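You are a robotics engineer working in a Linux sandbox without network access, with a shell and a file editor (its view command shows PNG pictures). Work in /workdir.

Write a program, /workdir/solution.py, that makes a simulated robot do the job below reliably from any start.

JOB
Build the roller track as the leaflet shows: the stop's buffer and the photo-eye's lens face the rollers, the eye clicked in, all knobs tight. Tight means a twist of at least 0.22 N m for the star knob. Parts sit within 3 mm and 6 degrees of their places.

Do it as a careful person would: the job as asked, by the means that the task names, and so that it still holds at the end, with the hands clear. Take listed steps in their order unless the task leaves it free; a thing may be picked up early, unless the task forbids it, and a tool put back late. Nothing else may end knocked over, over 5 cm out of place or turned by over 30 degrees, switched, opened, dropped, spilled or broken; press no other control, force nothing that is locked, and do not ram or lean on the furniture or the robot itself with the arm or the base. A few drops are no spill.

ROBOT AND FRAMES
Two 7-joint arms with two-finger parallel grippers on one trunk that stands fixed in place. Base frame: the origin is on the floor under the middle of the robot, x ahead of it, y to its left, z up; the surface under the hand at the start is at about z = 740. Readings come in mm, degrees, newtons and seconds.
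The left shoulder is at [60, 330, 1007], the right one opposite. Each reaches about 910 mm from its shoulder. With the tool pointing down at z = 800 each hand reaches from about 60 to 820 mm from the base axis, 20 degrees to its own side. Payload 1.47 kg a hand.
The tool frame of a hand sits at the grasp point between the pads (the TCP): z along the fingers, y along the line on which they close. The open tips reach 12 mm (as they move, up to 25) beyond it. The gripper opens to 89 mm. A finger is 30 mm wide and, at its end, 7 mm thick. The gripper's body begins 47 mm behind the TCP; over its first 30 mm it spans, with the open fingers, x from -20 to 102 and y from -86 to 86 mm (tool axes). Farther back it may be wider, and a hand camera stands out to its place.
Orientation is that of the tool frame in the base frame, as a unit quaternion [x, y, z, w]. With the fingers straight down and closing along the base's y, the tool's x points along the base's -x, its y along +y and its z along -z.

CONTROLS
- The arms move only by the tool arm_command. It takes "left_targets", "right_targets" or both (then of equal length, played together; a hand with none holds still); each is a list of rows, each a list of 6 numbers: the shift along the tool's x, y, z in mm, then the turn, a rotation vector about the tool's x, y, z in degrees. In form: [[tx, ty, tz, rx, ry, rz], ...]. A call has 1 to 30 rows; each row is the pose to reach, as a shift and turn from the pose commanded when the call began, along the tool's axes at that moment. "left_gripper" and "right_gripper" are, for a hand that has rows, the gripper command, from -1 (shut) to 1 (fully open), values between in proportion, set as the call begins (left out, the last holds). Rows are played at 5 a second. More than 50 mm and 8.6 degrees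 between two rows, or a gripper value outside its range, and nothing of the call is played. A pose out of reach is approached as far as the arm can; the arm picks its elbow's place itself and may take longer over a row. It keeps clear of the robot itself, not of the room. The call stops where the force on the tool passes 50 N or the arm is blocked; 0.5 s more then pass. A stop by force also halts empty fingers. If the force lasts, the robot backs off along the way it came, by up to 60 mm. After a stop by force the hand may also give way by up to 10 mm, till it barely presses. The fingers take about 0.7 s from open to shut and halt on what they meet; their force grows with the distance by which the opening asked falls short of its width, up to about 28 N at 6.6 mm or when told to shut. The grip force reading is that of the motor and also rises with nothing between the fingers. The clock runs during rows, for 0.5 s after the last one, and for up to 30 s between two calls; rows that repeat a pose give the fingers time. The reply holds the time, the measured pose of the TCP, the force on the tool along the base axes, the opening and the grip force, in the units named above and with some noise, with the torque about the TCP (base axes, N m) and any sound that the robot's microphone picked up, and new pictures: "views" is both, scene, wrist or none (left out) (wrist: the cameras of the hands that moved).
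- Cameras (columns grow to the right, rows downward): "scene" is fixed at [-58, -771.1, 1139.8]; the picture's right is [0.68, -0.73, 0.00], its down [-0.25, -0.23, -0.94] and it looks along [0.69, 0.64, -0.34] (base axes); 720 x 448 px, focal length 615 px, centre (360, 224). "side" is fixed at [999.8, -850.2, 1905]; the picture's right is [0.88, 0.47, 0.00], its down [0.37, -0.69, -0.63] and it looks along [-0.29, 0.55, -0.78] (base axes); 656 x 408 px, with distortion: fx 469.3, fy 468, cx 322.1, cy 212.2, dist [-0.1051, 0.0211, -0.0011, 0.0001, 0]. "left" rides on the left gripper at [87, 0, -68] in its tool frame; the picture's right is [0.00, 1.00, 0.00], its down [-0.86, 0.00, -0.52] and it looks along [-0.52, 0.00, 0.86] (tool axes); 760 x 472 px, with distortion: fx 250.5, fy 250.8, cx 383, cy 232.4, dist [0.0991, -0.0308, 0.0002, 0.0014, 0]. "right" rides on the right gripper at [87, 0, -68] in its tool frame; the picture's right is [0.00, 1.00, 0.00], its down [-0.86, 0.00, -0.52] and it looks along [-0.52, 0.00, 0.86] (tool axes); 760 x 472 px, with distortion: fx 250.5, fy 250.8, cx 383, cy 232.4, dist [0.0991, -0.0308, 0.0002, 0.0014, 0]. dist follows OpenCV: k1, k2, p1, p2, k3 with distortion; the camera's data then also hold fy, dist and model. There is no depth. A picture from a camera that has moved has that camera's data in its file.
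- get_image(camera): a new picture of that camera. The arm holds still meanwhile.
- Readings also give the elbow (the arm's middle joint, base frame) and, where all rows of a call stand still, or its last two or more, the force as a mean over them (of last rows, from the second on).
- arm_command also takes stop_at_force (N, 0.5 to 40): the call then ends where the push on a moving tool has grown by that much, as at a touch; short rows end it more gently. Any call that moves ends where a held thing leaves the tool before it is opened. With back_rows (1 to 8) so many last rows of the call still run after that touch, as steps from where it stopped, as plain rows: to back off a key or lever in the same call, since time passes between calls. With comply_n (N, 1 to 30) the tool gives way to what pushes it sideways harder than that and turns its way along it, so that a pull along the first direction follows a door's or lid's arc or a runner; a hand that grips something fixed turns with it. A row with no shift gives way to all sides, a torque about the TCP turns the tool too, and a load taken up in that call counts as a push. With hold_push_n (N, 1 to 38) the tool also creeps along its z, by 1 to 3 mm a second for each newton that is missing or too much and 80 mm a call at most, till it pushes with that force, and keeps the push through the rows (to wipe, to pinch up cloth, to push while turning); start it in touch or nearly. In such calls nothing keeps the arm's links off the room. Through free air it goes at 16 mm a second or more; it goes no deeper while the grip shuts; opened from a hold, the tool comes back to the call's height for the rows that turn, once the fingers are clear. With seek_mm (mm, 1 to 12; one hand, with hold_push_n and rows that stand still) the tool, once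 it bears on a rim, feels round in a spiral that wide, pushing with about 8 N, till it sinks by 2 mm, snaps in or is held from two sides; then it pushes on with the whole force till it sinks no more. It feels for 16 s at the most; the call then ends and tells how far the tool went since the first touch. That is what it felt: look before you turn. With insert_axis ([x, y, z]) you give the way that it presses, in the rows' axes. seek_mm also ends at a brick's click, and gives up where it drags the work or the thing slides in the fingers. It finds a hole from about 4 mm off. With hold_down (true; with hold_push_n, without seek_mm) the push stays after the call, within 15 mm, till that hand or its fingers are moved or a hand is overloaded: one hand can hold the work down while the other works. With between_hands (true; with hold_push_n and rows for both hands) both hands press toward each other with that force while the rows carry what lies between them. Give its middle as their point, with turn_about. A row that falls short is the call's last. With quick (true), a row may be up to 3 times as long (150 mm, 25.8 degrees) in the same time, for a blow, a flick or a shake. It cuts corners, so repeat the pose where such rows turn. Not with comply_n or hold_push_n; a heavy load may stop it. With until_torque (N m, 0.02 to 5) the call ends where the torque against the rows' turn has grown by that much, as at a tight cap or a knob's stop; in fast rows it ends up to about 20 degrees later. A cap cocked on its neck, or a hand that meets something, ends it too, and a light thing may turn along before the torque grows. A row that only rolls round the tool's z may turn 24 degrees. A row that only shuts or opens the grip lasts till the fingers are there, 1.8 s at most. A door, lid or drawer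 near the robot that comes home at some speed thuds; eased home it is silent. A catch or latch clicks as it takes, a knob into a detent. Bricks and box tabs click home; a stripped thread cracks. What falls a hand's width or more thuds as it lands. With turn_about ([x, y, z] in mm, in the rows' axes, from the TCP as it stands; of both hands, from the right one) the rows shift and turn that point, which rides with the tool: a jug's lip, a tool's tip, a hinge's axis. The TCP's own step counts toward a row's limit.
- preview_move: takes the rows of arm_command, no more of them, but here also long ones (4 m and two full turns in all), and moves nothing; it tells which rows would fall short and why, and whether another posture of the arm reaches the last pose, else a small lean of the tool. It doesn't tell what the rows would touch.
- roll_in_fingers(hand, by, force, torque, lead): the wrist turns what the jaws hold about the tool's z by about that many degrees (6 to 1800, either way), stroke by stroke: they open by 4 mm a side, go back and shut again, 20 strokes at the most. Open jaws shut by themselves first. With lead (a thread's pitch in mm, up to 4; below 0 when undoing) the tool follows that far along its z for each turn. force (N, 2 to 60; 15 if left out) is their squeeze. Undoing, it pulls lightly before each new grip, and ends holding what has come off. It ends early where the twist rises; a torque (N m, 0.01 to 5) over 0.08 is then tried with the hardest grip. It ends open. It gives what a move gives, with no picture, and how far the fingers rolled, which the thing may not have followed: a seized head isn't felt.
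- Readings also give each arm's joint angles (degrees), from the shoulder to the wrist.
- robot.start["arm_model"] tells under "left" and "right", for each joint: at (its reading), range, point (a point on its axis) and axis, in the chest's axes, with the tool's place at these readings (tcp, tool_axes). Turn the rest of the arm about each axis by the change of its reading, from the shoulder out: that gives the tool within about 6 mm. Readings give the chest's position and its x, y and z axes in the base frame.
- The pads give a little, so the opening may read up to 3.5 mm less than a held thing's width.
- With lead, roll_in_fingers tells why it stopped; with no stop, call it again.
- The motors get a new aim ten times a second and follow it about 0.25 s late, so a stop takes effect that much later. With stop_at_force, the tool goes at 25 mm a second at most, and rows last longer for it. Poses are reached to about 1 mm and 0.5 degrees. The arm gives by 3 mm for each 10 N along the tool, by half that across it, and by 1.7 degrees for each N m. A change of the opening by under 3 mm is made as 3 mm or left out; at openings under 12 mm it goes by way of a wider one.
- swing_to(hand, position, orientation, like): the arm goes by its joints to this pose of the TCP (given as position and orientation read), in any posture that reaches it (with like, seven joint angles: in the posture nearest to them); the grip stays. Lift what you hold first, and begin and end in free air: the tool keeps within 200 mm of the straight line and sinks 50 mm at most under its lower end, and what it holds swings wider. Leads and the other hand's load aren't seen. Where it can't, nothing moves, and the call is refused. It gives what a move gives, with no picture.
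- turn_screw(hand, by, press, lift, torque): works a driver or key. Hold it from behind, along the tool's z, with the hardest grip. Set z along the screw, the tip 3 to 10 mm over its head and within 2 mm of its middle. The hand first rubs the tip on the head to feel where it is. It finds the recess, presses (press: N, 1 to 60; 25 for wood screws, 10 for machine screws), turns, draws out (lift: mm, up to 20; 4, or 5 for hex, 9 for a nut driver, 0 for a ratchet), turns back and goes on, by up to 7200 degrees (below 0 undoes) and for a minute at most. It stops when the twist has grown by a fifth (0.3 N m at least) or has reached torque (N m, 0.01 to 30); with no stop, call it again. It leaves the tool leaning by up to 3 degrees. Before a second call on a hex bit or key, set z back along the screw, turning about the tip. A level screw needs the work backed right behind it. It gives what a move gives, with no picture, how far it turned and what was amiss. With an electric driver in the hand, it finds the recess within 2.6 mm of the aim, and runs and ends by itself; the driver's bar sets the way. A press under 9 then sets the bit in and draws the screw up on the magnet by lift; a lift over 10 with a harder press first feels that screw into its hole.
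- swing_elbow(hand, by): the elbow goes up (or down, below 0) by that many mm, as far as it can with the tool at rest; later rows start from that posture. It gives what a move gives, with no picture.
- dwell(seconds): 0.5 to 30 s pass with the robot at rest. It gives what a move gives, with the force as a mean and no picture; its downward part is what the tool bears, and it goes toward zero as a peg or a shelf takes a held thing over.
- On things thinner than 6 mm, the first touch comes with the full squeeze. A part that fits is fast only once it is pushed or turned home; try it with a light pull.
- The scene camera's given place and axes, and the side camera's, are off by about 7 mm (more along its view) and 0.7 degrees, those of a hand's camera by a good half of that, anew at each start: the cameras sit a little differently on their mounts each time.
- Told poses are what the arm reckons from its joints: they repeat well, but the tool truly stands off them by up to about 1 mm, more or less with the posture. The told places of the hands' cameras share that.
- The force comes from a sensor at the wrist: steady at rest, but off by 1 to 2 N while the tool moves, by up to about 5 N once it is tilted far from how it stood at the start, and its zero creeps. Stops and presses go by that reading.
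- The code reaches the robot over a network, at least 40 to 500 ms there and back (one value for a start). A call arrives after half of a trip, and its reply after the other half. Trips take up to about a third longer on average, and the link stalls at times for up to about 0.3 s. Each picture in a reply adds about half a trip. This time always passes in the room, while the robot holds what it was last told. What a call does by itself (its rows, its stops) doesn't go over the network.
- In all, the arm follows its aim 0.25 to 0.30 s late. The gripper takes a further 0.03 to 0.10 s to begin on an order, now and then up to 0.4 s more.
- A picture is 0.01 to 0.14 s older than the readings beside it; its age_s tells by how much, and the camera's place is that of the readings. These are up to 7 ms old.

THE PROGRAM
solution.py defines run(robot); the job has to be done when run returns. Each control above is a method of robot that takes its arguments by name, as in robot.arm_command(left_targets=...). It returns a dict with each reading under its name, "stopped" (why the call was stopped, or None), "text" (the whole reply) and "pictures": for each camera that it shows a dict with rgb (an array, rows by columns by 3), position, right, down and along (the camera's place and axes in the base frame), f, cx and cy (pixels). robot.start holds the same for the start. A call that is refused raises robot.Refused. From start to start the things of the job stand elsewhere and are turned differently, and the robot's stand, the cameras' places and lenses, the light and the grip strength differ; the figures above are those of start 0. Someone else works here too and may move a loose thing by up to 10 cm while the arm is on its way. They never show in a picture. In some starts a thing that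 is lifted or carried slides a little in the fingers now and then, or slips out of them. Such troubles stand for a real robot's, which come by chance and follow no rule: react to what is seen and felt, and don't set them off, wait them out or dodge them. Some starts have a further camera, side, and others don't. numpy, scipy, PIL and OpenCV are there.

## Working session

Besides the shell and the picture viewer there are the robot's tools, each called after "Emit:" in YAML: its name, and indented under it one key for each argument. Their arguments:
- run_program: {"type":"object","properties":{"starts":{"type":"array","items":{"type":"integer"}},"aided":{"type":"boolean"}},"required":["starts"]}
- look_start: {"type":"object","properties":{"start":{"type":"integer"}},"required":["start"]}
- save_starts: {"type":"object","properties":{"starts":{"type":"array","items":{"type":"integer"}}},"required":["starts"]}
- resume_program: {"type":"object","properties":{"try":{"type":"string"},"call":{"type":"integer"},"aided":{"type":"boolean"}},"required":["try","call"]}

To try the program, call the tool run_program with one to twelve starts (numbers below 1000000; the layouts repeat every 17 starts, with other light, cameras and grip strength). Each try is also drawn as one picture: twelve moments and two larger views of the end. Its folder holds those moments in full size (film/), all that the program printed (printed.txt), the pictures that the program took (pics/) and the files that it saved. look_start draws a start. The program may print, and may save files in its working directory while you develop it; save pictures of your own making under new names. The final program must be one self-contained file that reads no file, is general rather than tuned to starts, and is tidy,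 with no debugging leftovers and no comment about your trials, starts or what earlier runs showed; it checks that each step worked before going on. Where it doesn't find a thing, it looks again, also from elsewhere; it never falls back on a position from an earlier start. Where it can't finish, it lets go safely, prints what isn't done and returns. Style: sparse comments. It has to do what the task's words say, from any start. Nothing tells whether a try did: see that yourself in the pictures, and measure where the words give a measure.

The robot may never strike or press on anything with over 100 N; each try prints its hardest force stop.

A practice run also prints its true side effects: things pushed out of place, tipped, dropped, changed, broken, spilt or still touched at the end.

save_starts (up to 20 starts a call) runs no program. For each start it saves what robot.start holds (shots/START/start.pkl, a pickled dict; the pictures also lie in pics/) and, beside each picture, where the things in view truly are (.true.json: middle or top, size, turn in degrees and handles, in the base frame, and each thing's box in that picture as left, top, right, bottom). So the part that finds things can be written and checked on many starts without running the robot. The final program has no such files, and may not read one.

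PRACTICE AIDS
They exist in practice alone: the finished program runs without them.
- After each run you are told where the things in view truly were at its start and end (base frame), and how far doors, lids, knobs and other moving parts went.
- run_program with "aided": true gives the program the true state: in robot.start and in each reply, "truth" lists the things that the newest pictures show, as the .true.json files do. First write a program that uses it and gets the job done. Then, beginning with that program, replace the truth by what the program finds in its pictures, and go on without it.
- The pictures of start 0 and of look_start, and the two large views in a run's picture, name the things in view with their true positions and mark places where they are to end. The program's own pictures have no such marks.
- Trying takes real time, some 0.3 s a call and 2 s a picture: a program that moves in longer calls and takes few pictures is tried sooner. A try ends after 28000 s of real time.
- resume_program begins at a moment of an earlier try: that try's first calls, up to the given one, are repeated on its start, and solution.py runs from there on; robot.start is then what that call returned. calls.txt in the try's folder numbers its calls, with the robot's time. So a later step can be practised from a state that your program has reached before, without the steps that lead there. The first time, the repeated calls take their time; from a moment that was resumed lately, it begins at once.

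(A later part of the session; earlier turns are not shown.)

```bash
cd /workdir; cat src/a_geometry.py src/b_parts.py
```

```text
"""Builds the roller track with two arms, guided by the hand cameras and the wrist forces.

Lengths are in mm, angles in degrees, and poses are 4 x 4 matrices in the base frame.
"""
from collections import namedtuple
from contextlib import suppress
from functools import lru_cache
from itertools import product

import cv2
import numpy as np
from scipy.spatial.distance import cdist
from scipy.spatial.transform import Rotation

BENCH = 740.0
X, Y, Z = np.eye(3)
DOWN = np.diag([-1.0, 1.0, -1.0, 1.0])


class Setback(Exception):
    """A step did not work and may be tried again."""


# ---------------------------------------------------------------- poses

def shift(*offset):
    pose = np.eye(4)
    pose[:3, 3] = np.hstack(offset)
    return pose


def turn(rotvec):
    pose = np.eye(4)
    pose[:3, :3] = Rotation.from_rotvec(rotvec, degrees=True).as_matrix()
    return pose


def rotvec_of(pose):
    return Rotation.from_matrix(pose[:3, :3]).as_rotvec(degrees=True)


def about(point, motion):
    return shift(point) @ motion @ shift(-np.asarray(point))


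def inv(pose):
    return np.linalg.inv(pose)


def apply(pose, points):
    return points @ pose[:3, :3].T + pose[:3, 3]


def norm(v):
    return np.linalg.norm(v, axis=-1)


def unit(v):
    return v / np.maximum(norm(v), 1e-9)[..., None]


def dot(a, b):
    return np.sum(a * b, axis=-1)


def wrap(angle):
    return (angle + 180) % 360 - 180


def bearing(v):
    return np.degrees(np.arctan2(v[..., 1], v[..., 0]))


def angle_about(axis, a, b):
    return np.degrees(np.arctan2(dot(np.cross(a, b), axis), dot(a, b)))


def tilt_between(a, b):
    """The smallest rotation vector that takes direction a to direction b."""
    axis = unit(np.cross(a, b))
    return axis * angle_about(axis, a, b)


def lean_and_yaw(tool):
    lean = tilt_between(-Z, tool[:3, 2])
    return lean, bearing((turn(-lean) @ tool @ DOWN)[:3, 0])


def tool_pose(position, yaw, lean=0.0):
    """The camera looks along yaw and rises as the tool leans."""
    return shift(position) @ turn(Z * yaw) @ turn(Y * lean) @ DOWN


def raised(pose, height):
    return shift(0, 0, height) @ pose


def blend(a, b, share):
    return shift((b - a)[:3, 3] * share) @ a @ turn(rotvec_of(inv(a) @ b) * share)


# ---------------------------------------------------------------- shapes

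def spread(a, b, step):
    count = max(1, int(6 * np.sqrt(norm(b - a)) / step))
    return a + np.outer((np.arange(count) + 0.5) / count, b - a), np.tile(unit(b - a), (count, 1))


def circle(centre, axis, radius, count):
    angle = np.arange(count)[:, None] * 2 * np.pi / count
    a, b = np.roll(axis, 1), np.roll(axis, 2)
    return centre + radius * (np.cos(angle) * a + np.sin(angle) * b), np.cos(angle) * b - np.sin(angle) * a


class Shape:
    """Boxes and round rods, with points along the edges that a camera can see."""

    def __init__(self, step=3.0):
        self.step = step
        self.boxes, self.rods, self.solids, self.edges = [], [], [], []

    def line(self, a, b):
        self.edges.append(spread(np.array(a, float), np.array(b, float), self.step))

    def ring(self, centre, axis, radius):
        self.edges.append(circle(np.array(centre), axis, radius, max(10, int(6.3 * radius / self.step))))

    def box(self, xs, ys, zs, outlined=True):
        corners = np.array(list(product(xs, ys, zs)), float)
        self.boxes.append((corners.min(0), corners.max(0)))
        sides = [(a, b) for a, b in product(corners, corners) if np.sum(a != b) == 1 and np.sum(b - a) > 0]
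        self.solids.append(np.vstack([corners] + [np.linspace(a, b, int(norm(b - a) / 15) + 2)[1:-1] for a, b in sides]))
        if outlined:
            for a, b in sides:
                self.line(a, b)

    def rod(self, centre, axis, radius, span, rims=(0, 1), outlined=True):
        ends = [np.array(centre) + axis * t for t in span]
        self.rods.append((ends, axis, radius, outlined))
        stations = np.linspace(*ends, int((span[1] - span[0]) / 20) + 2)
        self.solids.append(np.vstack([circle(station, axis, radius, 16)[0] for station in stations]))
        for i in rims:
            self.ring(ends[i], axis, radius)

    def cloud(self):
        return np.vstack(self.solids)

    def outline(self, eye):
        edges = list(self.edges)
        for (a, b), axis, radius, outlined in self.rods:
            toward = (eye - a) * (1 - axis)
            if outlined and norm(toward) > 1.05 * radius:
                share = radius / norm(toward)
                for side in (-1, 1):
                    rim = radius * (share * unit(toward) + side * np.sqrt(1 - share ** 2) * np.cross(axis, unit(toward)))
                    edges.append(spread(a + rim, b + rim, self.step))
        return np.vstack([e[0] for e in edges]), np.vstack([e[1] for e in edges])

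    def hides(self, points, eye, margin):
        """Which points the shape, grown by the margin, hides from the eye."""
        ray = eye - points
        ray[np.abs(ray) < 1e-6] = 1e-6
        hidden = np.zeros(len(points), bool)
        for low, high in self.boxes:
            a, b = (low - margin - points) / ray, (high + margin - points) / ray
            hidden |= np.maximum(np.minimum(a, b).max(1), 0) < np.maximum(a, b).min(1)
        for (low, high), axis, radius, _ in self.rods:
            start, way = (points - low) * (1 - axis), ray * (1 - axis)
            middle = -dot(start, way) / dot(way, way)
            half = np.sqrt(np.maximum(middle ** 2 - (dot(start, start) - (radius + margin) ** 2) / dot(way, way), 0))
            a, b = ((low - points) @ axis - margin) / (ray @ axis), ((high - points) @ axis + margin) / (ray @ axis)
            hidden |= (np.maximum(np.maximum(middle - half, np.minimum(a, b)), 0)
                       < np.minimum(middle + half, np.maximum(a, b)))
        return hidden


def tip_length(width):
    """How far the fingertips reach beyond the tool's centre."""
    return np.sqrt(55 ** 2 - (width / 2 - 8.9) ** 2) - 31.0


def hand_shape(width):
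    """The parts of the hand that its own camera sees."""
    shape, tip, inner = Shape(), tip_length(width), width / 2
    for side in (-1, 1):
        shape.box((-15, 15), (side * inner, side * (inner + 7)), (tip - 14, tip), False)
        shape.box((-15, 15), (side * inner, side * (inner + 12)), (tip - 38, tip - 14), False)
        shape.box((-16, 16), (side * (inner + 2), side * (inner + 22)), (tip - 56, tip - 38), False)
        shape.box((-18, 18), (side * max(inner / 2, 8), side * (inner + 38)), (-100, tip - 56), False)
    shape.box((-20, 56), (-36, 36), (-100, -59), False)
    return shape


# Along the track x runs toward the stop and y toward the photo-eye; z is up from the bench.
SLOTS, STOP_SLOT = (-140.0, -80.0, -20.0, 40.0, 100.0), 152.0
STUDS = ((-110.0, 90.0), (70.0, 90.0), (-110.0, -90.0), (70.0, -90.0))
PLATE_TOP, STUD_TOP = 61.8, 125.0
SOCKET, SOCKET_FLOOR, SOCKET_TOP = (118.0, 126.8), 50.5, 60.5


def frame_shape():
    shape = Shape(4.0)
    notches = [(x, 4.4, 12.1) for x in SLOTS] + [(STOP_SLOT, 5.4, 23.0)]
    for side in (-1, 1):
        ys, left = (side * 80.1, side * 100.2), -170.0
        profile = [(left, 6.8), (left, PLATE_TOP)]
        for x, half, depth in notches:
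            shape.box((left, x - half), ys, (6.8, PLATE_TOP), False)
            shape.box((x - half - 1, x + half + 1), ys, (6.8, PLATE_TOP - depth), False)
            profile += [(x - half, PLATE_TOP), (x - half, PLATE_TOP - depth),
                        (x + half, PLATE_TOP - depth), (x + half, PLATE_TOP)]
            left = x + half
        shape.box((left, 170), ys, (6.8, PLATE_TOP), False)
        profile += [(170, PLATE_TOP), (170, 6.8)]
        for (x, z), (next_x, next_z) in zip(profile, profile[1:] + profile[:1]):
            shape.line((x, ys[0], z), (x, ys[1], z))
            for y in ys:
                shape.line((x, y, z), (next_x, y, next_z))
    for x, y in STUDS:
        shape.rod((x, y, 0), Z, 3.6, (PLATE_TOP, 112), ())
        shape.rod((x, y, 0), Z, 4.0, (112, STUD_TOP), (1,))
    for x, _ in STUDS[:2]:
        shape.box((x - 12, x + 12), (-80, 80), (8, 22.7))
    x, y = SOCKET
    shape.box((x - 14, x + 14), (100, y + 19), (40, SOCKET_TOP), False)
    return shape


def roller_shape():
    shape = Shape()
    shape.rod((0, 0, 0), Y, 19.05, (-75.1, 75.1))
    shape.rod((0, 0, 0), Y, 15.6, (-78.5, 78.5), (0, 1), False)
    shape.rod((0, 0, 0), Y, 3.5, (-98.8, -78.5), (0,))
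    shape.rod((0, 0, 0), Y, 3.5, (78.5, 98.8), (1,))
    return shape


def stop_shape():
    shape = Shape()
    shape.box((-9, 9), (-78.5, 78.5), (0, 66))
    shape.box((-14.8, -9), (-67.5, 67.5), (46.5, 63.8))
    for side in (-1, 1):
        shape.box((-5, 5), (side * 78.5, side * 100), (13.2, 50.2))
    return shape


def eye_shape():
    shape = Shape(2.0)
    shape.box((-10, 10), (-15, 15), (0, 46))
    return shape


def spacer_shape():
    shape = Shape(1.5)
    shape.rod((0, 0, 0), Z, 10.0, (-16, 16))
    for z in (-16, 16):
        shape.ring((0, 0, z), Z, 4.2)
    return shape


def rail_shape():
    shape = Shape()
    shape.box((-135, 135), (-13, 13), (-9, 9))
    for x, z in product((-90, 90), (-9, 9)):
        shape.edges.append(circle(np.array([x, 0, z]), Z, 4.25, 24))
    return shape


def knob_shape():
    shape = Shape(1.5)
    shape.rod((0, 0, 0), Z, 10.7, (0, 11.8))
    shape.rod((0, 0, 0), Z, 14.6, (16.5, 29.6), (), False)
    angle = np.arange(70) * 2 * np.pi / 70
    rim = (17.9 + 1.8 * np.cos(7 * angle))[:, None] * circle(0, Z, 1, 70)[0]
    for z, scale in ((17.5, 1), (27, 1), (30, 0.86)):
        shape.edges.append((scale * rim + Z * z, unit(np.roll(rim, -1, 0) - np.roll(rim, 1, 0))))
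    for lobe in unit(rim[::10]):
        shape.rod(16 * lobe, Z, 3.5, (17.5, 27), (), False)
    return shape


def rack_shape():
    shape = Shape(6.0)
    shape.box((-150, 150), (-81, 81), (0, 6))
    for side in (-1, 1):
        shape.box((-150, 150), (side * 81, side * 93), (0, 36))
    return shape


def leaflet_shape():
    shape = Shape(6.0)
    shape.box((0, 200), (-210, 210), (0, 6), False)
    for step in range(10):
        shape.box((15 * step + 7, 160), (-210, 210), (6 + 26 * step, 32 + 26 * step), False)
    shape.line((0, -210, 6), (0, 210, 6))
    for y in (-210, 210):
        shape.line((0, y, 6), (149, y, 263))
    return shape


# ---------------------------------------------------------------- parts

# Where on the pads a part is taken: offset across the finger, depth from its tip, and cost.
PAD_SPOTS = ((0, 19, 0.0), (0, 13, 0.3), (0, 8, 1.0), (0, 4, 2.0), (0, 1.5, 3.5), (8, 11, 1.8), (8, 5, 2.7), (-8, 5, 2.7))
LEANS = (-30, -15, 0, 8, 15, 22, 30, 37, 45, 52, 60)


def grasps(point, yaws, width, best_lean=0, leans=(-15, 45), cost=0.0, turned=(0, 0, 0), centre=(0, 0, 0)):
    """Tool poses in a part's frame: from above it, leaning about the line on which the fingers close."""
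    return [(about(centre, turn(turned)) @ tool_pose(point, yaw, lean) @ shift(x, 0, depth - tip_length(width)), width,
             cost + extra + ((lean - best_lean) / 28) ** 2 + max(-lean, 0) / 30)
            for yaw, lean, (x, depth, extra) in product(yaws, LEANS, PAD_SPOTS) if leans[0] <= lean <= leans[1]]


class Kind:
    """A sort of thing on the bench.

    rests: the ways it may lie, the usual one first. twins: turns that leave it the same.
    yaws: the range in which to look for it. guesses and phases: placings and spins that its colours cannot tell apart.
    marks: dark spots that tell its flips apart. entry: the height over its seat at which it first
    meets the frame. caught: the height from which it would drop into its seat.
    brink: a tilt from which it falls the right way up."""

    def __init__(self, name, count, shape, colour, rests=((0, 0, 0),), holds=(), twins=(np.eye(4),), axis=None,
                 yaws=(0, 180), guesses=(np.eye(4),), phases=(0,), height=None, marks=(), flips=(),
                 entry=0, caught=0, brink=None):
        self.name, self.count, self.shape, self.colour = name, count, shape, colour
        self.axis, self.yaws, self.guesses, self.height, self.marks = axis, yaws, guesses, height, marks
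        self.phases, self.entry, self.caught = phases, entry, caught
        self.cloud = shape.cloud()
        self.middle = (self.cloud.min(0) + self.cloud.max(0)) / 2
        size = np.ptp(self.cloud, axis=0)
        self.length = (size > 150) * (size == size.max()) * 1.0
        self.rests = [self.resting(turn(rest)) for rest in rests]
        self.brink = brink and self.resting(turn(brink))
        self.twins, self.flips = (np.array([about(self.middle * Z, t) for t in turns]) for turns in (twins, flips))
        self.grasps, self.widths, self.costs = map(np.array, zip(*holds)) if holds else ([], [], [])

    def resting(self, pose):
        """The pose, shifted onto the bench at the origin."""
        return shift(-apply(pose, self.middle)[:2], BENCH - apply(pose, self.cloud)[:, 2].min()) @ pose


def is_upright(kind, pose):
    """Whether the part is round and its axis plumb."""
    return kind.axis is not None and abs(pose[2, :3] @ kind.axis) > 0.99


def spins(axis, step, flips=(0,)):
    return [turn(X * flip) @ turn(axis * angle) for flip in flips for angle in range(0, 360, step)]


def roller_kind(name, count, colour):
    holds = [g for y in (0, -20, 20) for g in grasps((0, y, 2), [90], 38, 12, cost=abs(y) / 8)]
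    kind = Kind(name, count, roller_shape(), colour, holds=holds, twins=spins(Y, 10, (0, 180)), axis=Y, entry=24, caught=7,
                guesses=[shift(x, 0, 0) for x in (0, -14, 14)])
    kind.rests.append(raised(kind.rests[0], 11))
    return kind


def stop_grasps():
    holds = [g for y in (0, -25, 25) for g in grasps((-2.9, y, 55), (90, 270), 23.8, 10, cost=abs(y) / 8)]
    for side in (-1, 1):
        for y in (0, -30, 30):
            holds += grasps((0, y, 36), (90, 270), 68, 20, (-30, 60), 2 + abs(y) / 15, Y * 90 * side, (0, 0, 33))
        for y, angle in product((-92, 92), (76, 90, 104)):
            holds += grasps((0, y, 33), (90, 270), 37.5, 0, (0, 15), 12, Y * angle * side, (0, 0, 31.7))
    return holds


def eye_grasps():
    holds = grasps((0, 0, 36), (90, 270), 20, 15)
    for x in (0, -3, 3):
        holds += grasps((x, 0, 36), (0, 180), 30, 15, (-30, 60), abs(x) / 6)
    for angle, (yaws, width) in product((-90, 90), (((0, 180), 30), ((90, 270), 46))):
        holds += grasps((0, 0, 26), yaws, width, 0, (0, 60), 0, Y * angle, (0, 0, 23))
    for angle in (-90, 90):
        holds += grasps((0, 0, 30), (90, 270), 20, 0, (0, 60), 0, X * angle, (0, 0, 25))
    return holds


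FRAME = Kind("track frame", 1, frame_shape(), "blue", yaws=(-180, 0), height=PLATE_TOP,
             guesses=[turn(Z * yaw) @ shift(x, 0, 0) for yaw in (0, 180) for x in (0, -60, 60)])
FRAME.rests = [shift(0, 0, BENCH)]
RACK = Kind("roller rack", 1, rack_shape(), "wood")
LEAFLET = Kind("leaflet", 1, leaflet_shape(), "pale", yaws=(-40, 40), height=20,
               guesses=[shift(12, y, 0) for y in range(-100, 101, 25)])
STEEL, RUBBER = roller_kind("steel roller", 4, "grey"), roller_kind("rubber roller", 1, "red")
STOP = Kind("end stop", 1, stop_shape(), "yellow", [(0, 0, 0), (0, 90, 0), (0, -83, 0), (90, 0, 0), (-90, 0, 0)],
            stop_grasps(), entry=36, caught=10, guesses=spins(Z, 180), flips=spins(Z, 180),
            marks=[((-14.8, y, 55), (-9, y, 28), -X, (0, 12, 4), 1.0) for y in (-40, 0, 40)])
EYE = Kind("photo-eye", 1, eye_shape(), "orange", [(0, 90, 0), (0, 0, 0), (90, 0, 0)], eye_grasps(), entry=10, caught=6.5,
           flips=spins(Z, 180, (0, 180)),
           marks=[((0, -15, 33.7), (0, -15, 12.3), -Y, (3, 0, 4), 1.0), ((0, -5.5, 46), (0, 10.5, 46), Z, (0.8, 0.8, 0), 0.7)])
SPACER = Kind("spacer", 4, spacer_shape(), "grey", [(0, 0, 0), (90, 0, 0)], axis=Z, entry=63, caught=20,
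              twins=spins(Z, 15, (0, 180)),
              holds=grasps((0, 0, 8), [0], 20, 20, (-30, 60)) + grasps((0, 0, 3), [0], 32, 0, (0, 30), 1, X * 90))
RAIL = Kind("guide rail", 2, rail_shape(), "pale", [(0, 0, 0), (90, 0, 0)], entry=31, caught=10, brink=(44, 0, 0),
            twins=spins(Z, 180, (0, 180)),
            holds=[g for x in (0, -20, 20) for g in grasps((x, 0, 2.5), [0], 26, 8, cost=abs(x) / 8)]
            + grasps((0, 0, 5), [0], 18, 0, (0, 30), 0, X * 90))
KNOB = Kind("star knob", 4, knob_shape(), "dark", [(0, 0, 0), (0, 90, 0), (0, 63, 0), (180, 0, 0)], axis=Z,
            entry=5.8, caught=3, twins=spins(Z, 15), phases=(0, 17, 34),
            holds=grasps((0, 0, 22), [0], 37.3, 8, (-30, 60))
            + grasps((0, 0, 19), [0], 37.3, 8, (-30, 60), 0, Y * 180, (0, 0, 19)))
PARTS = (RUBBER, STEEL, STOP, RAIL, EYE, KNOB, SPACER)

KNOB_START, KNOB_TIGHT = 119.2, 112.0
STEPS = ([(RUBBER if x == SLOTS[1] else STEEL, shift(x, 0, 53.3)) for x in SLOTS[::-1]]
         + [(STOP, shift(STOP_SLOT, 0, 25.7)), (EYE, shift(SOCKET, SOCKET_FLOOR))]
         + [(SPACER, shift(stud, 78)) for stud in STUDS]
         + [(RAIL, shift(-20, y, 103)) for y in (90, -90)]
         + [(KNOB, shift(stud, KNOB_START)) for stud in STUDS])


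class Body:
    """step and seat: where it is mounted, if it is; wariness: extra cost of grasps that went wrong."""

    def __init__(self, kind, pose):
        self.kind, self.pose = kind, pose
        self.step, self.seat, self.oriented = None, None, not kind.marks
        self.wariness = np.zeros((2, len(kind.grasps)))

    def middle(self):
        return apply(self.pose, self.kind.middle)

    def toppled(self):
        return self.kind is not EYE and (self.pose @ self.kind.twins)[:, 2, 2].max() < 0.9
```

```bash
cd /workdir; cat src/c_vision.py
```

```text
# ---------------------------------------------------------------- pictures

CAMERA_PLACE = np.array([87.0, 0.0, -68.0])
COLOURS = {
    "bench": lambda g, b, light: (np.abs(g) < 0.08) & (np.abs(b) < 0.05),
    "blue": lambda g, b, light: b > 0.28,
    "red": lambda g, b, light: (g < -0.7) & (b > -0.14),
    "yellow": lambda g, b, light: (g > -0.55) & (b < -0.5),
    "orange": lambda g, b, light: (g < -0.48) & (b < -0.1) & (light - g > 0.8),
    "wood": lambda g, b, light: (g < -0.36) & (g > -0.85) & (b < -0.05) & (b > -0.6),
    "grey": lambda g, b, light: (g > -0.42) & (b > -0.03) & (b < 0.28) & (b - 0.5 * g > 0.075),
    "pale": lambda g, b, light: (g > -0.42) & (g < -0.12) & (np.abs(b - 0.05) < 0.18) & (light > 0.12),
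    "dark": lambda g, b, light: (g > -0.42) & (b > 0) & (b < 0.28) & (b - 0.5 * g > 0.11) & (light < 0.4),
}
FLOOR_COLOURS = ("grey", "pale", "dark")


def paint(canvas, points, value):
    cv2.fillConvexPoly(canvas, cv2.convexHull(np.round(points * 4).astype(np.int32)), value, shift=2)


def grown(image, radius):
    return cv2.dilate(image, cv2.getStructuringElement(cv2.MORPH_ELLIPSE, (2 * radius + 1,) * 2))


def sample(image, points, method=cv2.INTER_NEAREST):
    points = np.atleast_3d(points.T).T.astype(np.float32)
    return cv2.remap(image, points[..., 0], points[..., 1], method)


class View:
    """One picture of a hand camera, freed of its distortion."""

    def __init__(self, arm, picture):
        self.arm, self.tool, self.width = arm, arm.pose, arm.width
        self.told = shift(apply(arm.pose, CAMERA_PLACE))
        self.told[:3, :3] = np.c_[picture["right"], picture["down"], picture["along"]]
        f, cx, cy = picture["f"], picture["cx"], picture["cy"]
        lens = np.array([[f, 0, cx], [0, picture.get("fy", f), cy], [0, 0, 1]])
        self.lens = np.array([[1.06 * f, 0, cx], [0, 1.06 * f, cy], [0, 0, 1]])
        rows, columns = picture["rgb"].shape[:2]
        us, vs = cv2.initUndistortRectifyMap(lens, np.array(picture.get("dist", np.zeros(5))), None,
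                                             self.lens, (columns, rows), cv2.CV_32F)
        self.rgb = cv2.remap(picture["rgb"], us, vs, cv2.INTER_CUBIC)
        self.inside = (us > 2) & (us < columns - 3) & (vs > 2) & (vs < rows - 3)
        self.inside[[0, 1, -2, -1]] = self.inside[:, [0, 1, -2, -1]] = False
        self.place(10)
        self.tones, self.masks = self.against_bench(), {}

    def place(self, margin=4):
        """Takes over the arm's camera calibration and masks out the hand."""
        self.pose = self.told @ self.arm.mount
        hand = self.silhouette(hand_shape(self.width).solids, self.tool)
        self.open = (self.inside & (grown(hand, margin) == 0)).astype(np.uint8)

    def against_bench(self):
        """Greenness, blueness and brightness of each pixel, compared with the bench top."""
        red, green, blue = cv2.split(np.log(cv2.GaussianBlur(self.rgb.astype(np.float32), (0, 0), 0.8) + 4))
        tones = np.stack([green - red, blue - green, np.maximum(np.maximum(red, green), blue)], axis=-1)
        bench = (tones[..., 0] > 0.17) & (np.abs(tones[..., 1] + 0.04) < 0.1) & (self.open > 0)
        if bench.sum() > 5000:
            self.arm.bench_tone = np.median(tones[bench], axis=0)
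        return (tones - self.arm.bench_tone).astype(np.float16)

    def coloured(self, colour):
        if colour not in self.masks:
            self.masks[colour] = COLOURS[colour](*np.moveaxis(self.tones.astype(np.float32), -1, 0)).astype(np.uint8)
        return self.masks[colour]

    def project(self, points):
        local = (points - self.pose[:3, 3]) @ self.pose[:3, :3]
        return (local / np.maximum(local[..., 2:], 1)) @ self.lens[:2].T

    def sees(self, points):
        return sample(self.open, self.project(points))[0] > 0

    def silhouette(self, solids, pose):
        canvas = np.zeros(self.inside.shape, np.uint8)
        for solid in solids:
            points = apply(pose, solid)
            points = points[(points - self.pose[:3, 3]) @ self.pose[:3, 2] > 8]
            if len(points) > 2:
                paint(canvas, self.project(points), 1)
        return canvas

    def visible_edges(self, body, others):
        eye = self.pose[:3, 3]
        own_eye = apply(inv(body.pose), eye)
        points, tangents = body.kind.shape.outline(own_eye)
        shown = self.sees(apply(body.pose, points))
        shown[shown] = ~body.kind.shape.hides(points[shown], own_eye, -0.3)
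        points, tangents = apply(body.pose, points[shown]), tangents[shown] @ body.pose[:3, :3].T
        across = np.cross(unit(points - eye), tangents)
        shown = norm(across) > 0.35
        for other in others:
            if other is not body and shown.any():
                back = inv(other.pose)
                shown[shown] = ~other.kind.shape.hides(apply(back, points[shown]), apply(back, eye), 1.2)
        return points[shown], tangents[shown], unit(across[shown])

    def match(self, body, others, reach):
        """Model edge points, their pixel gradients, and the offset and strength of the nearest image edge."""
        points, tangents, across = self.visible_edges(body, others)
        if not len(points):
            return points, across, np.zeros(0), np.zeros(0)
        pixels = self.project(points)
        along = unit(self.project(points + 0.1 * tangents) - pixels)
        normal = along[:, ::-1] * [-1, 1]
        gradient = across * dot(self.project(points + 0.1 * across) - pixels, normal)[:, None] * 10
        steps = np.arange(-reach - 1.5, reach + 1.6, 0.5)
        line = pixels[:, None] + steps[:, None] * normal[:, None]
        profile = sum(sample(self.rgb, line + k * along[:, None], cv2.INTER_LINEAR).astype(np.float32)
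                      for k in (-1, 0, 1)) / 3
        edge = norm(profile[:, 2:] - profile[:, :-2])
        peak = (edge[:, 1:-1] >= edge[:, 2:]) & (edge[:, 1:-1] >= edge[:, :-2])
        merit = np.sqrt(edge[:, 1:-1]) * peak * np.exp(-0.5 * (steps[2:-2] / (0.6 * reach)) ** 2)
        if reach > 4:
            own = sample(self.coloured(body.kind.colour), line).astype(np.float32)
            merit *= 0.4 + np.abs(cv2.Sobel(cv2.blur(own, (5, 1)), -1, 1, 0, ksize=1))[:, 2:-2] * 2.5
        best = merit.argmax(1)
        before, top, after = (edge[np.arange(len(best)), best + k] for k in range(3))
        offset = steps[2:-2][best] + 0.25 * (before - after) / np.minimum(before - 2 * top + after, -1e-3)
        return points, gradient, np.clip(offset, -reach, reach), np.clip((top - 4) / 8, 0, 1) * (merit.max(1) > 0)


def motion_columns(points, gradient, centre, axes):
    return np.c_[gradient @ axes, np.radians(np.cross(points - centre, gradient)) @ axes]


def robust_step(jacobian, offset, weight, sigma, so_far, reach):
    step = np.zeros(len(sigma))
    for _ in range(6):
        w = 0.5 * weight / (1 + ((offset - jacobian @ step) / (0.25 * reach)) ** 2)
        step = np.linalg.solve(jacobian.T @ (jacobian * w[:, None]) + np.diag(1 / sigma ** 2),
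                               jacobian.T @ (w * offset) - so_far / sigma ** 2)
    return step


def fit(body, views, others, sigma, reaches=(6, 4, 2.5, 2), axes=np.eye(3)):
    """Moves the body onto the image edges; gives the share of its edge points found there."""
    so_far, score = np.zeros(6), 0.0
    for reach in reaches:
        points, gradient, offset, weight = map(np.concatenate, zip(*[v.match(body, others, reach) for v in views]))
        if len(points) < 12:
            return 0.0
        centre = body.middle()
        jacobian = motion_columns(points, gradient, centre, axes)
        trust = min(1.0, 40 * len(views) / len(points))
        step = robust_step(jacobian, offset, trust * weight, np.array(sigma, float), so_far, reach)
        so_far += step
        body.pose = shift(axes @ step[:3]) @ about(centre, turn(axes @ step[3:])) @ body.pose
        score = np.sum(weight * np.exp(-0.5 * (offset - jacobian @ step) ** 2)) / max(len(points), 30)
    return score


def levelled(pose):
    return shift(pose[:2, 3], BENCH) @ turn(Z * bearing(pose[:, 0]))


def calibrate(frame, views, others, reaches):
    """Finds the frame and the true mounting of the cameras together."""
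    arms = list(dict.fromkeys(view.arm for view in views))
    frame.pose = levelled(frame.pose)
    first = 6 + 6 * len(arms)
    sigma = np.r_[20, 20, 0.05, 0.005, 0.005, 5, np.tile([8, 8, 8, 0.7, 0.7, 0.7], len(arms)), [0.4] * 3 * len(views)]
    total = np.zeros(len(sigma))
    for reach in reaches:
        rows = []
        for i, view in enumerate(views):
            points, gradient, offset, weight = view.match(frame, others, reach)
            jacobian, column = np.zeros((len(points), len(sigma))), 6 + 6 * arms.index(view.arm)
            jacobian[:, :6] = motion_columns(points, gradient, frame.pose[:3, 3], np.eye(3))
            jacobian[:, column:column + 6] = -motion_columns(points, gradient, view.pose[:3, 3], view.pose[:3, :3])
            jacobian[:, first + 3 * i:first + 3 * i + 3] = -gradient
            rows.append((jacobian, offset, weight))
        jacobian, offset, weight = map(np.concatenate, zip(*rows))
        step = robust_step(jacobian, offset, weight, sigma, total, reach)
        total += step
        frame.pose = shift(step[:3]) @ about(frame.pose[:3, 3], turn(step[3:6])) @ frame.pose
        for arm, change in zip(arms, step[6:first].reshape(-1, 6)):
            arm.mount = arm.mount @ shift(change[:3]) @ turn(change[3:])
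        for view, slack in zip(views, total[first:].reshape(-1, 3)):
            view.pose = shift(slack) @ view.told @ view.arm.mount
    log("calibrated", total[6:first], np.std(total[first:].reshape(-1, 3), 0))  # dev
    for view in views:
        view.place()
    return np.mean(weight * np.exp(-0.5 * (offset - jacobian @ step) ** 2))


# ---------------------------------------------------------------- finding things

WORK_AREA = (np.array([210.0, -720.0]), np.array([1110.0, 720.0]))
CELL = 3.0


def plan_view(views, masks, area, height):
    """From +1 where the views show the mask at that height to -1 where they show something else."""
    xs, ys = np.meshgrid(*[np.arange(low, high, CELL) for low, high in zip(*area)])
    points = np.stack([xs, ys, np.full(xs.shape, height)], axis=-1)
    total, weights = np.zeros(xs.shape), np.full(xs.shape, 0.02)
    for view, mask in zip(views, masks):
        ray = unit(points - view.pose[:3, 3])
        value = sample(mask, view.project(points), cv2.INTER_LINEAR)
        weight = ray[..., 2] ** 2 * (ray @ view.pose[:3, 2] > 0.2)
        total += weight * value
        weights += weight * np.abs(value)
    return (total / weights).astype(np.float32)


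def stencil(kind, pose, height):
    """+1 spread over the part's section at that height and -1 over a band around it."""
    half = int(norm(apply(pose, kind.cloud)[:, :2]).max() / CELL) + 5
    inside = np.zeros((2 * half + 1,) * 2, np.uint8)
    for solid in kind.shape.solids:
        points = apply(pose, solid)
        if points[:, 2].min() < height < points[:, 2].max():
            paint(inside, points[:, :2] / CELL + half, 1)
    band = grown(inside, 3) - grown(inside, 1)
    return (inside / max(inside.sum(), 1) - band / max(band.sum(), 1)).astype(np.float32)


def hunches(kind, rest, views, masks, area):
    """Placings of the resting part at which the colours suggest it."""
    points = apply(rest, kind.cloud)
    low = points[:, 2].min()
    levels = [low + share * (kind.height or np.ptp(points[:, 2])) for share in (0.25, 0.88)]
    plans = [plan_view(views, masks, area, level) for level in levels]
    step = np.clip(400 / np.ptp(points[:, :2], axis=0).max(), 2, 15)
    yaws = [0] if is_upright(kind, rest) else np.arange(*(kind.yaws if rest[2, 2] > 0.8 else (0, 360)), step)
    best, best_yaw = np.full(plans[0].shape, -1.0, np.float32), np.zeros(plans[0].shape)
    for yaw in yaws:
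        response = sum(cv2.filter2D(plan, -1, stencil(kind, turn(Z * yaw) @ rest, level),
                                    borderType=cv2.BORDER_CONSTANT) for plan, level in zip(plans, levels)) / 4
        best_yaw[response > best] = yaw
        best = np.maximum(best, response)
    rows, columns = np.nonzero((best == grown(best, 5)) & (best > 0.22))
    return [(best[r, c], shift(area[0] + CELL * np.array([c, r]), 0) @ turn(Z * best_yaw[r, c]))
            for r, c in sorted(zip(rows, columns), key=lambda cell: -best[cell])[:20]]


def nearest_views(views, point, count=4):
    seeing = [view for view in views if view.sees(point + 12 * np.array([X, Y, -X, -Y])).sum() > 1]
    return sorted(seeing, key=lambda view: norm(view.pose[:3, 3] - point))[:count]


def around(point, radius):
    return point[:2] - radius, point[:2] + radius


def frame_hunches(views, area=WORK_AREA):
    places = hunches(FRAME, FRAME.rests[0], views, colour_masks(FRAME, views), area)
    return [place @ guess @ FRAME.rests[0] for _, place in places[:1] for guess in FRAME.guesses]


def resting_slack(kind=None):
    return [8, 8, 3, 1.5, 1.5, 8] if kind in (STEEL, RUBBER) else [8, 8, 0.2, 0.1, 0.1, 10]


def colour_masks(kind, views, known=(), bench=None):
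    """+1 for the part's colour, -1 for others, and 0 on the hand, on known things and off the bench."""
    masks = []
    for view in views:
        free = view.open * (1 if bench is None else view.silhouette([bench], np.eye(4)))
        for body in known:
            if body.kind is not RACK:
                free[view.silhouette(body.kind.shape.solids, body.pose) > 0] = 0
        masks.append(np.where(view.coloured(kind.colour), 1, -1).astype(np.float32) * free)
    return masks


def coverage(body, views, masks):
    """The share of the body's silhouettes that has its colour, less what spills over."""
    covered = area = 0.0
    for view, mask in zip(views, masks):
        inside = view.silhouette(body.kind.shape.solids, body.pose) * view.open
        covered += np.sum(mask * inside) - np.sum(mask[grown(inside, 7) > grown(inside, 1)] > 0)
        area += inside.sum()
    return covered / max(area, 1)


def best_covers(body, views, masks):
    """The placings round about a body at which it best covers its colour."""
    kind, middle = body.kind, body.middle()
    yaws = [0] if kind.length.any() or is_upright(kind, body.pose) else range(0, 360, 30)
    bodies = [Body(kind, shift(x, y, 0) @ about(middle, turn(Z * yaw)) @ body.pose)
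              for x, y, yaw in product((0, -6, 6), (0, -6, 6), yaws)]
    return sorted(bodies, key=lambda other: -coverage(other, views, masks))[:1 + len(yaws) // 2]


def find(kind, views, known, bench, wanted, area=WORK_AREA, rests=None, slack=None, thorough=False):
    """The most likely bodies of a kind among what the known ones leave unexplained."""
    masks, candidates = colour_masks(kind, views, known, bench if kind.colour in FLOOR_COLOURS else None), []
    large, slack = kind not in PARTS, slack or resting_slack(kind)
    for rest in rests or kind.rests:
        places = [(hunch, place) for hunch, place in hunches(kind, rest, views, masks, area)
                  if not any(overlap(Body(kind, place @ rest), other) for other in known)]
        for hunch, place in places[:wanted + 3]:
            near = views if large else nearest_views(views, apply(place @ rest, kind.middle))
            if near:
                bodies = [Body(kind, place @ guess @ rest) for guess in kind.guesses]
                near_masks = [masks[views.index(view)] for view in near]
                if thorough:
                    bodies += best_covers(bodies[0], near, near_masks)
                scores = [fit(body, near, known, slack, (20, 12, 6, 3)) if large else refit(body, near, known, slack)
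                          for body in bodies]
                body, score = bodies[np.argmax(scores)], max(scores)
                if thorough:
                    hunch = coverage(body, near, near_masks)
                log("   ?", kind.name, body.middle(), "up", body.pose[2, 2], "hunch", hunch, "fit", score)  # dev
                if score > max(0.42, 0.85 - hunch):
                    candidates.append((score + 0.5 * hunch, body))
    found = []
    for _, body in sorted(candidates, key=lambda c: -c[0]):
        if len(found) < wanted and not any(overlap(body, other) for other in known + found):
            found.append(body)
    return found


def refit(body, views, others, sigma, axes=np.eye(3), reaches=(10, 6, 4, 2.5, 2), slides=(0, -9, 9)):
    """As fit, but from several beginnings; a round part keeps its spin."""
    kind, start, middle, trials = body.kind, body.pose, body.middle(), []
    for phase, slide in product(kind.phases, slides if kind.length.any() else (0,)):
        body.pose = start @ turn(Z * phase) @ shift(slide * kind.length)
        trials.append((fit(body, views, others, sigma, reaches, axes), body.pose))
    score, body.pose = max(trials, key=lambda trial: trial[0])
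    if kind.axis is not None:
        tilt = tilt_between(start[:3, :3] @ kind.axis, body.pose[:3, :3] @ kind.axis)
        body.pose = shift(body.middle() - middle) @ about(middle, turn(tilt)) @ start
    body.pose = raised(body.pose, max(BENCH - apply(body.pose, kind.cloud)[:, 2].min(), 0))
    return score


def fit_in_hand(body, view, pad):
    """Finds a held part: it may sit firm, have sunk, or have slewed about the pads as well."""
    kind, nominal, closing = body.kind, body.pose, view.tool[:3, 1]
    level = unit(np.cross(closing, Z))
    axes, spin = np.c_[level, closing, np.cross(level, closing)], 12 if kind is KNOB else 0.5
    tries = [(0, 0, 0, (1, 0.5, 1.2, 0.4, 1.5, spin), 0)]
    tries += [(0, drop, 0, (0.9, 0.5, 4, 0.4, 1.5, spin), 0.04) for drop in (3, 8, 14)]
    tries += [(along, drop, angle, (4, 0.5, 4, 0.5, 6, spin), 0.1) for along, drop, angle in
              product((0, -8, 8) if kind.length.any() else (0,), (0, 6, 12), (0, -9, 9, -20, 20, -32, 32))]
    best, expected = (-np.inf, 0, nominal), len(view.visible_edges(body, [])[0])
    for along, drop, angle, slack, handicap in tries:
        if best[0] > 0.86 - handicap:
            break
        body.pose = start = shift(axes @ [along, 0, -drop]) @ about(pad, turn(closing * angle)) @ nominal
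        score = refit(body, [view], [], slack, axes, (8, 4, 2.5, 2), (0,))
        moved = np.r_[(body.middle() - apply(start, kind.middle)) @ axes, rotvec_of(body.pose @ inv(start)) @ axes]
        shown = min(len(view.visible_edges(body, [])[0]) / max(expected, 1), 1)
        merit = score - 0.4 * (1 - shown) - handicap - abs(angle) / 400 - 0.015 * np.sum((moved / slack) ** 2)
        best = max(best, (merit, score, body.pose), key=lambda trial: trial[0])
        log("   ? hand", (along, drop, angle), score, merit, moved)  # dev
    body.pose = best[2]
    return best[1]


def bench_outline(views):
    plan = plan_view(views, [(view.coloured("bench") * 2.0 - 1).astype(np.float32) * view.open for view in views],
                     WORK_AREA, BENCH)
    rows, columns = np.nonzero(cv2.erode((plan > 0.5).astype(np.uint8), np.ones((7, 7))))
    corners = cv2.convexHull(np.float32(WORK_AREA[0] + CELL * np.c_[columns, rows]))[:, 0]
    corners = np.c_[corners, np.full(len(corners), BENCH)]
    return np.linspace(corners, np.roll(corners, 1, 0), 60).reshape(-1, 3)


def overlap(a, b):
    local = apply(inv(b.pose), a.middle())
    return any(np.all((local > solid.min(0) - 4) & (local < solid.max(0) + 4)) for solid in b.kind.shape.solids)


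def orient(body, views, others):
    """Flips the model so that its dark marks lie where they are seen; tells if that is sure."""
    options = []
    for flip in body.kind.flips:
        pose, support = body.pose @ flip, 0.0
        for (spot, plain, normal, size, dark), view in product(body.kind.marks, views):
            patch = np.array(list(product((-1, 0, 1), repeat=3))) * size
            points = apply(pose, np.vstack([spot + patch, plain + patch]))
            camera = view.pose[:3, 3]
            facing = unit(camera - points[13]) @ pose[:3, :3] @ normal
            sharp = facing * min(max(size), 4) ** 0.5 * 250 / norm(camera - points[13])
            if sharp > 0.55 and view.sees(points).all() and not any(
                    b.kind.shape.hides(apply(inv(b.pose), points), apply(inv(b.pose), camera), 1).any()
                    for b in others if b is not body):
                green = sample(view.rgb, view.project(points), cv2.INTER_LINEAR)[0, :, 1] + 4.0
                contrast = np.log(green[27:].mean() / green[:27].mean()) / dark
                support += min(sharp, 1.5) * (np.clip(contrast, -0.5, 1) - 0.35)
        options.append((support, pose))
    options.sort(key=lambda option: -option[0])
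    log("  support", body.kind.name, np.array([o[0] for o in options]), rotvec_of(inv(body.pose) @ options[0][1]).round())  # dev
    lead = options[0][0] - options[1][0]
    if lead > 0:
        body.pose = options[0][1]
    return lead > 0.4 and (options[0][0] > 0.3 or len(options) == 2)
```

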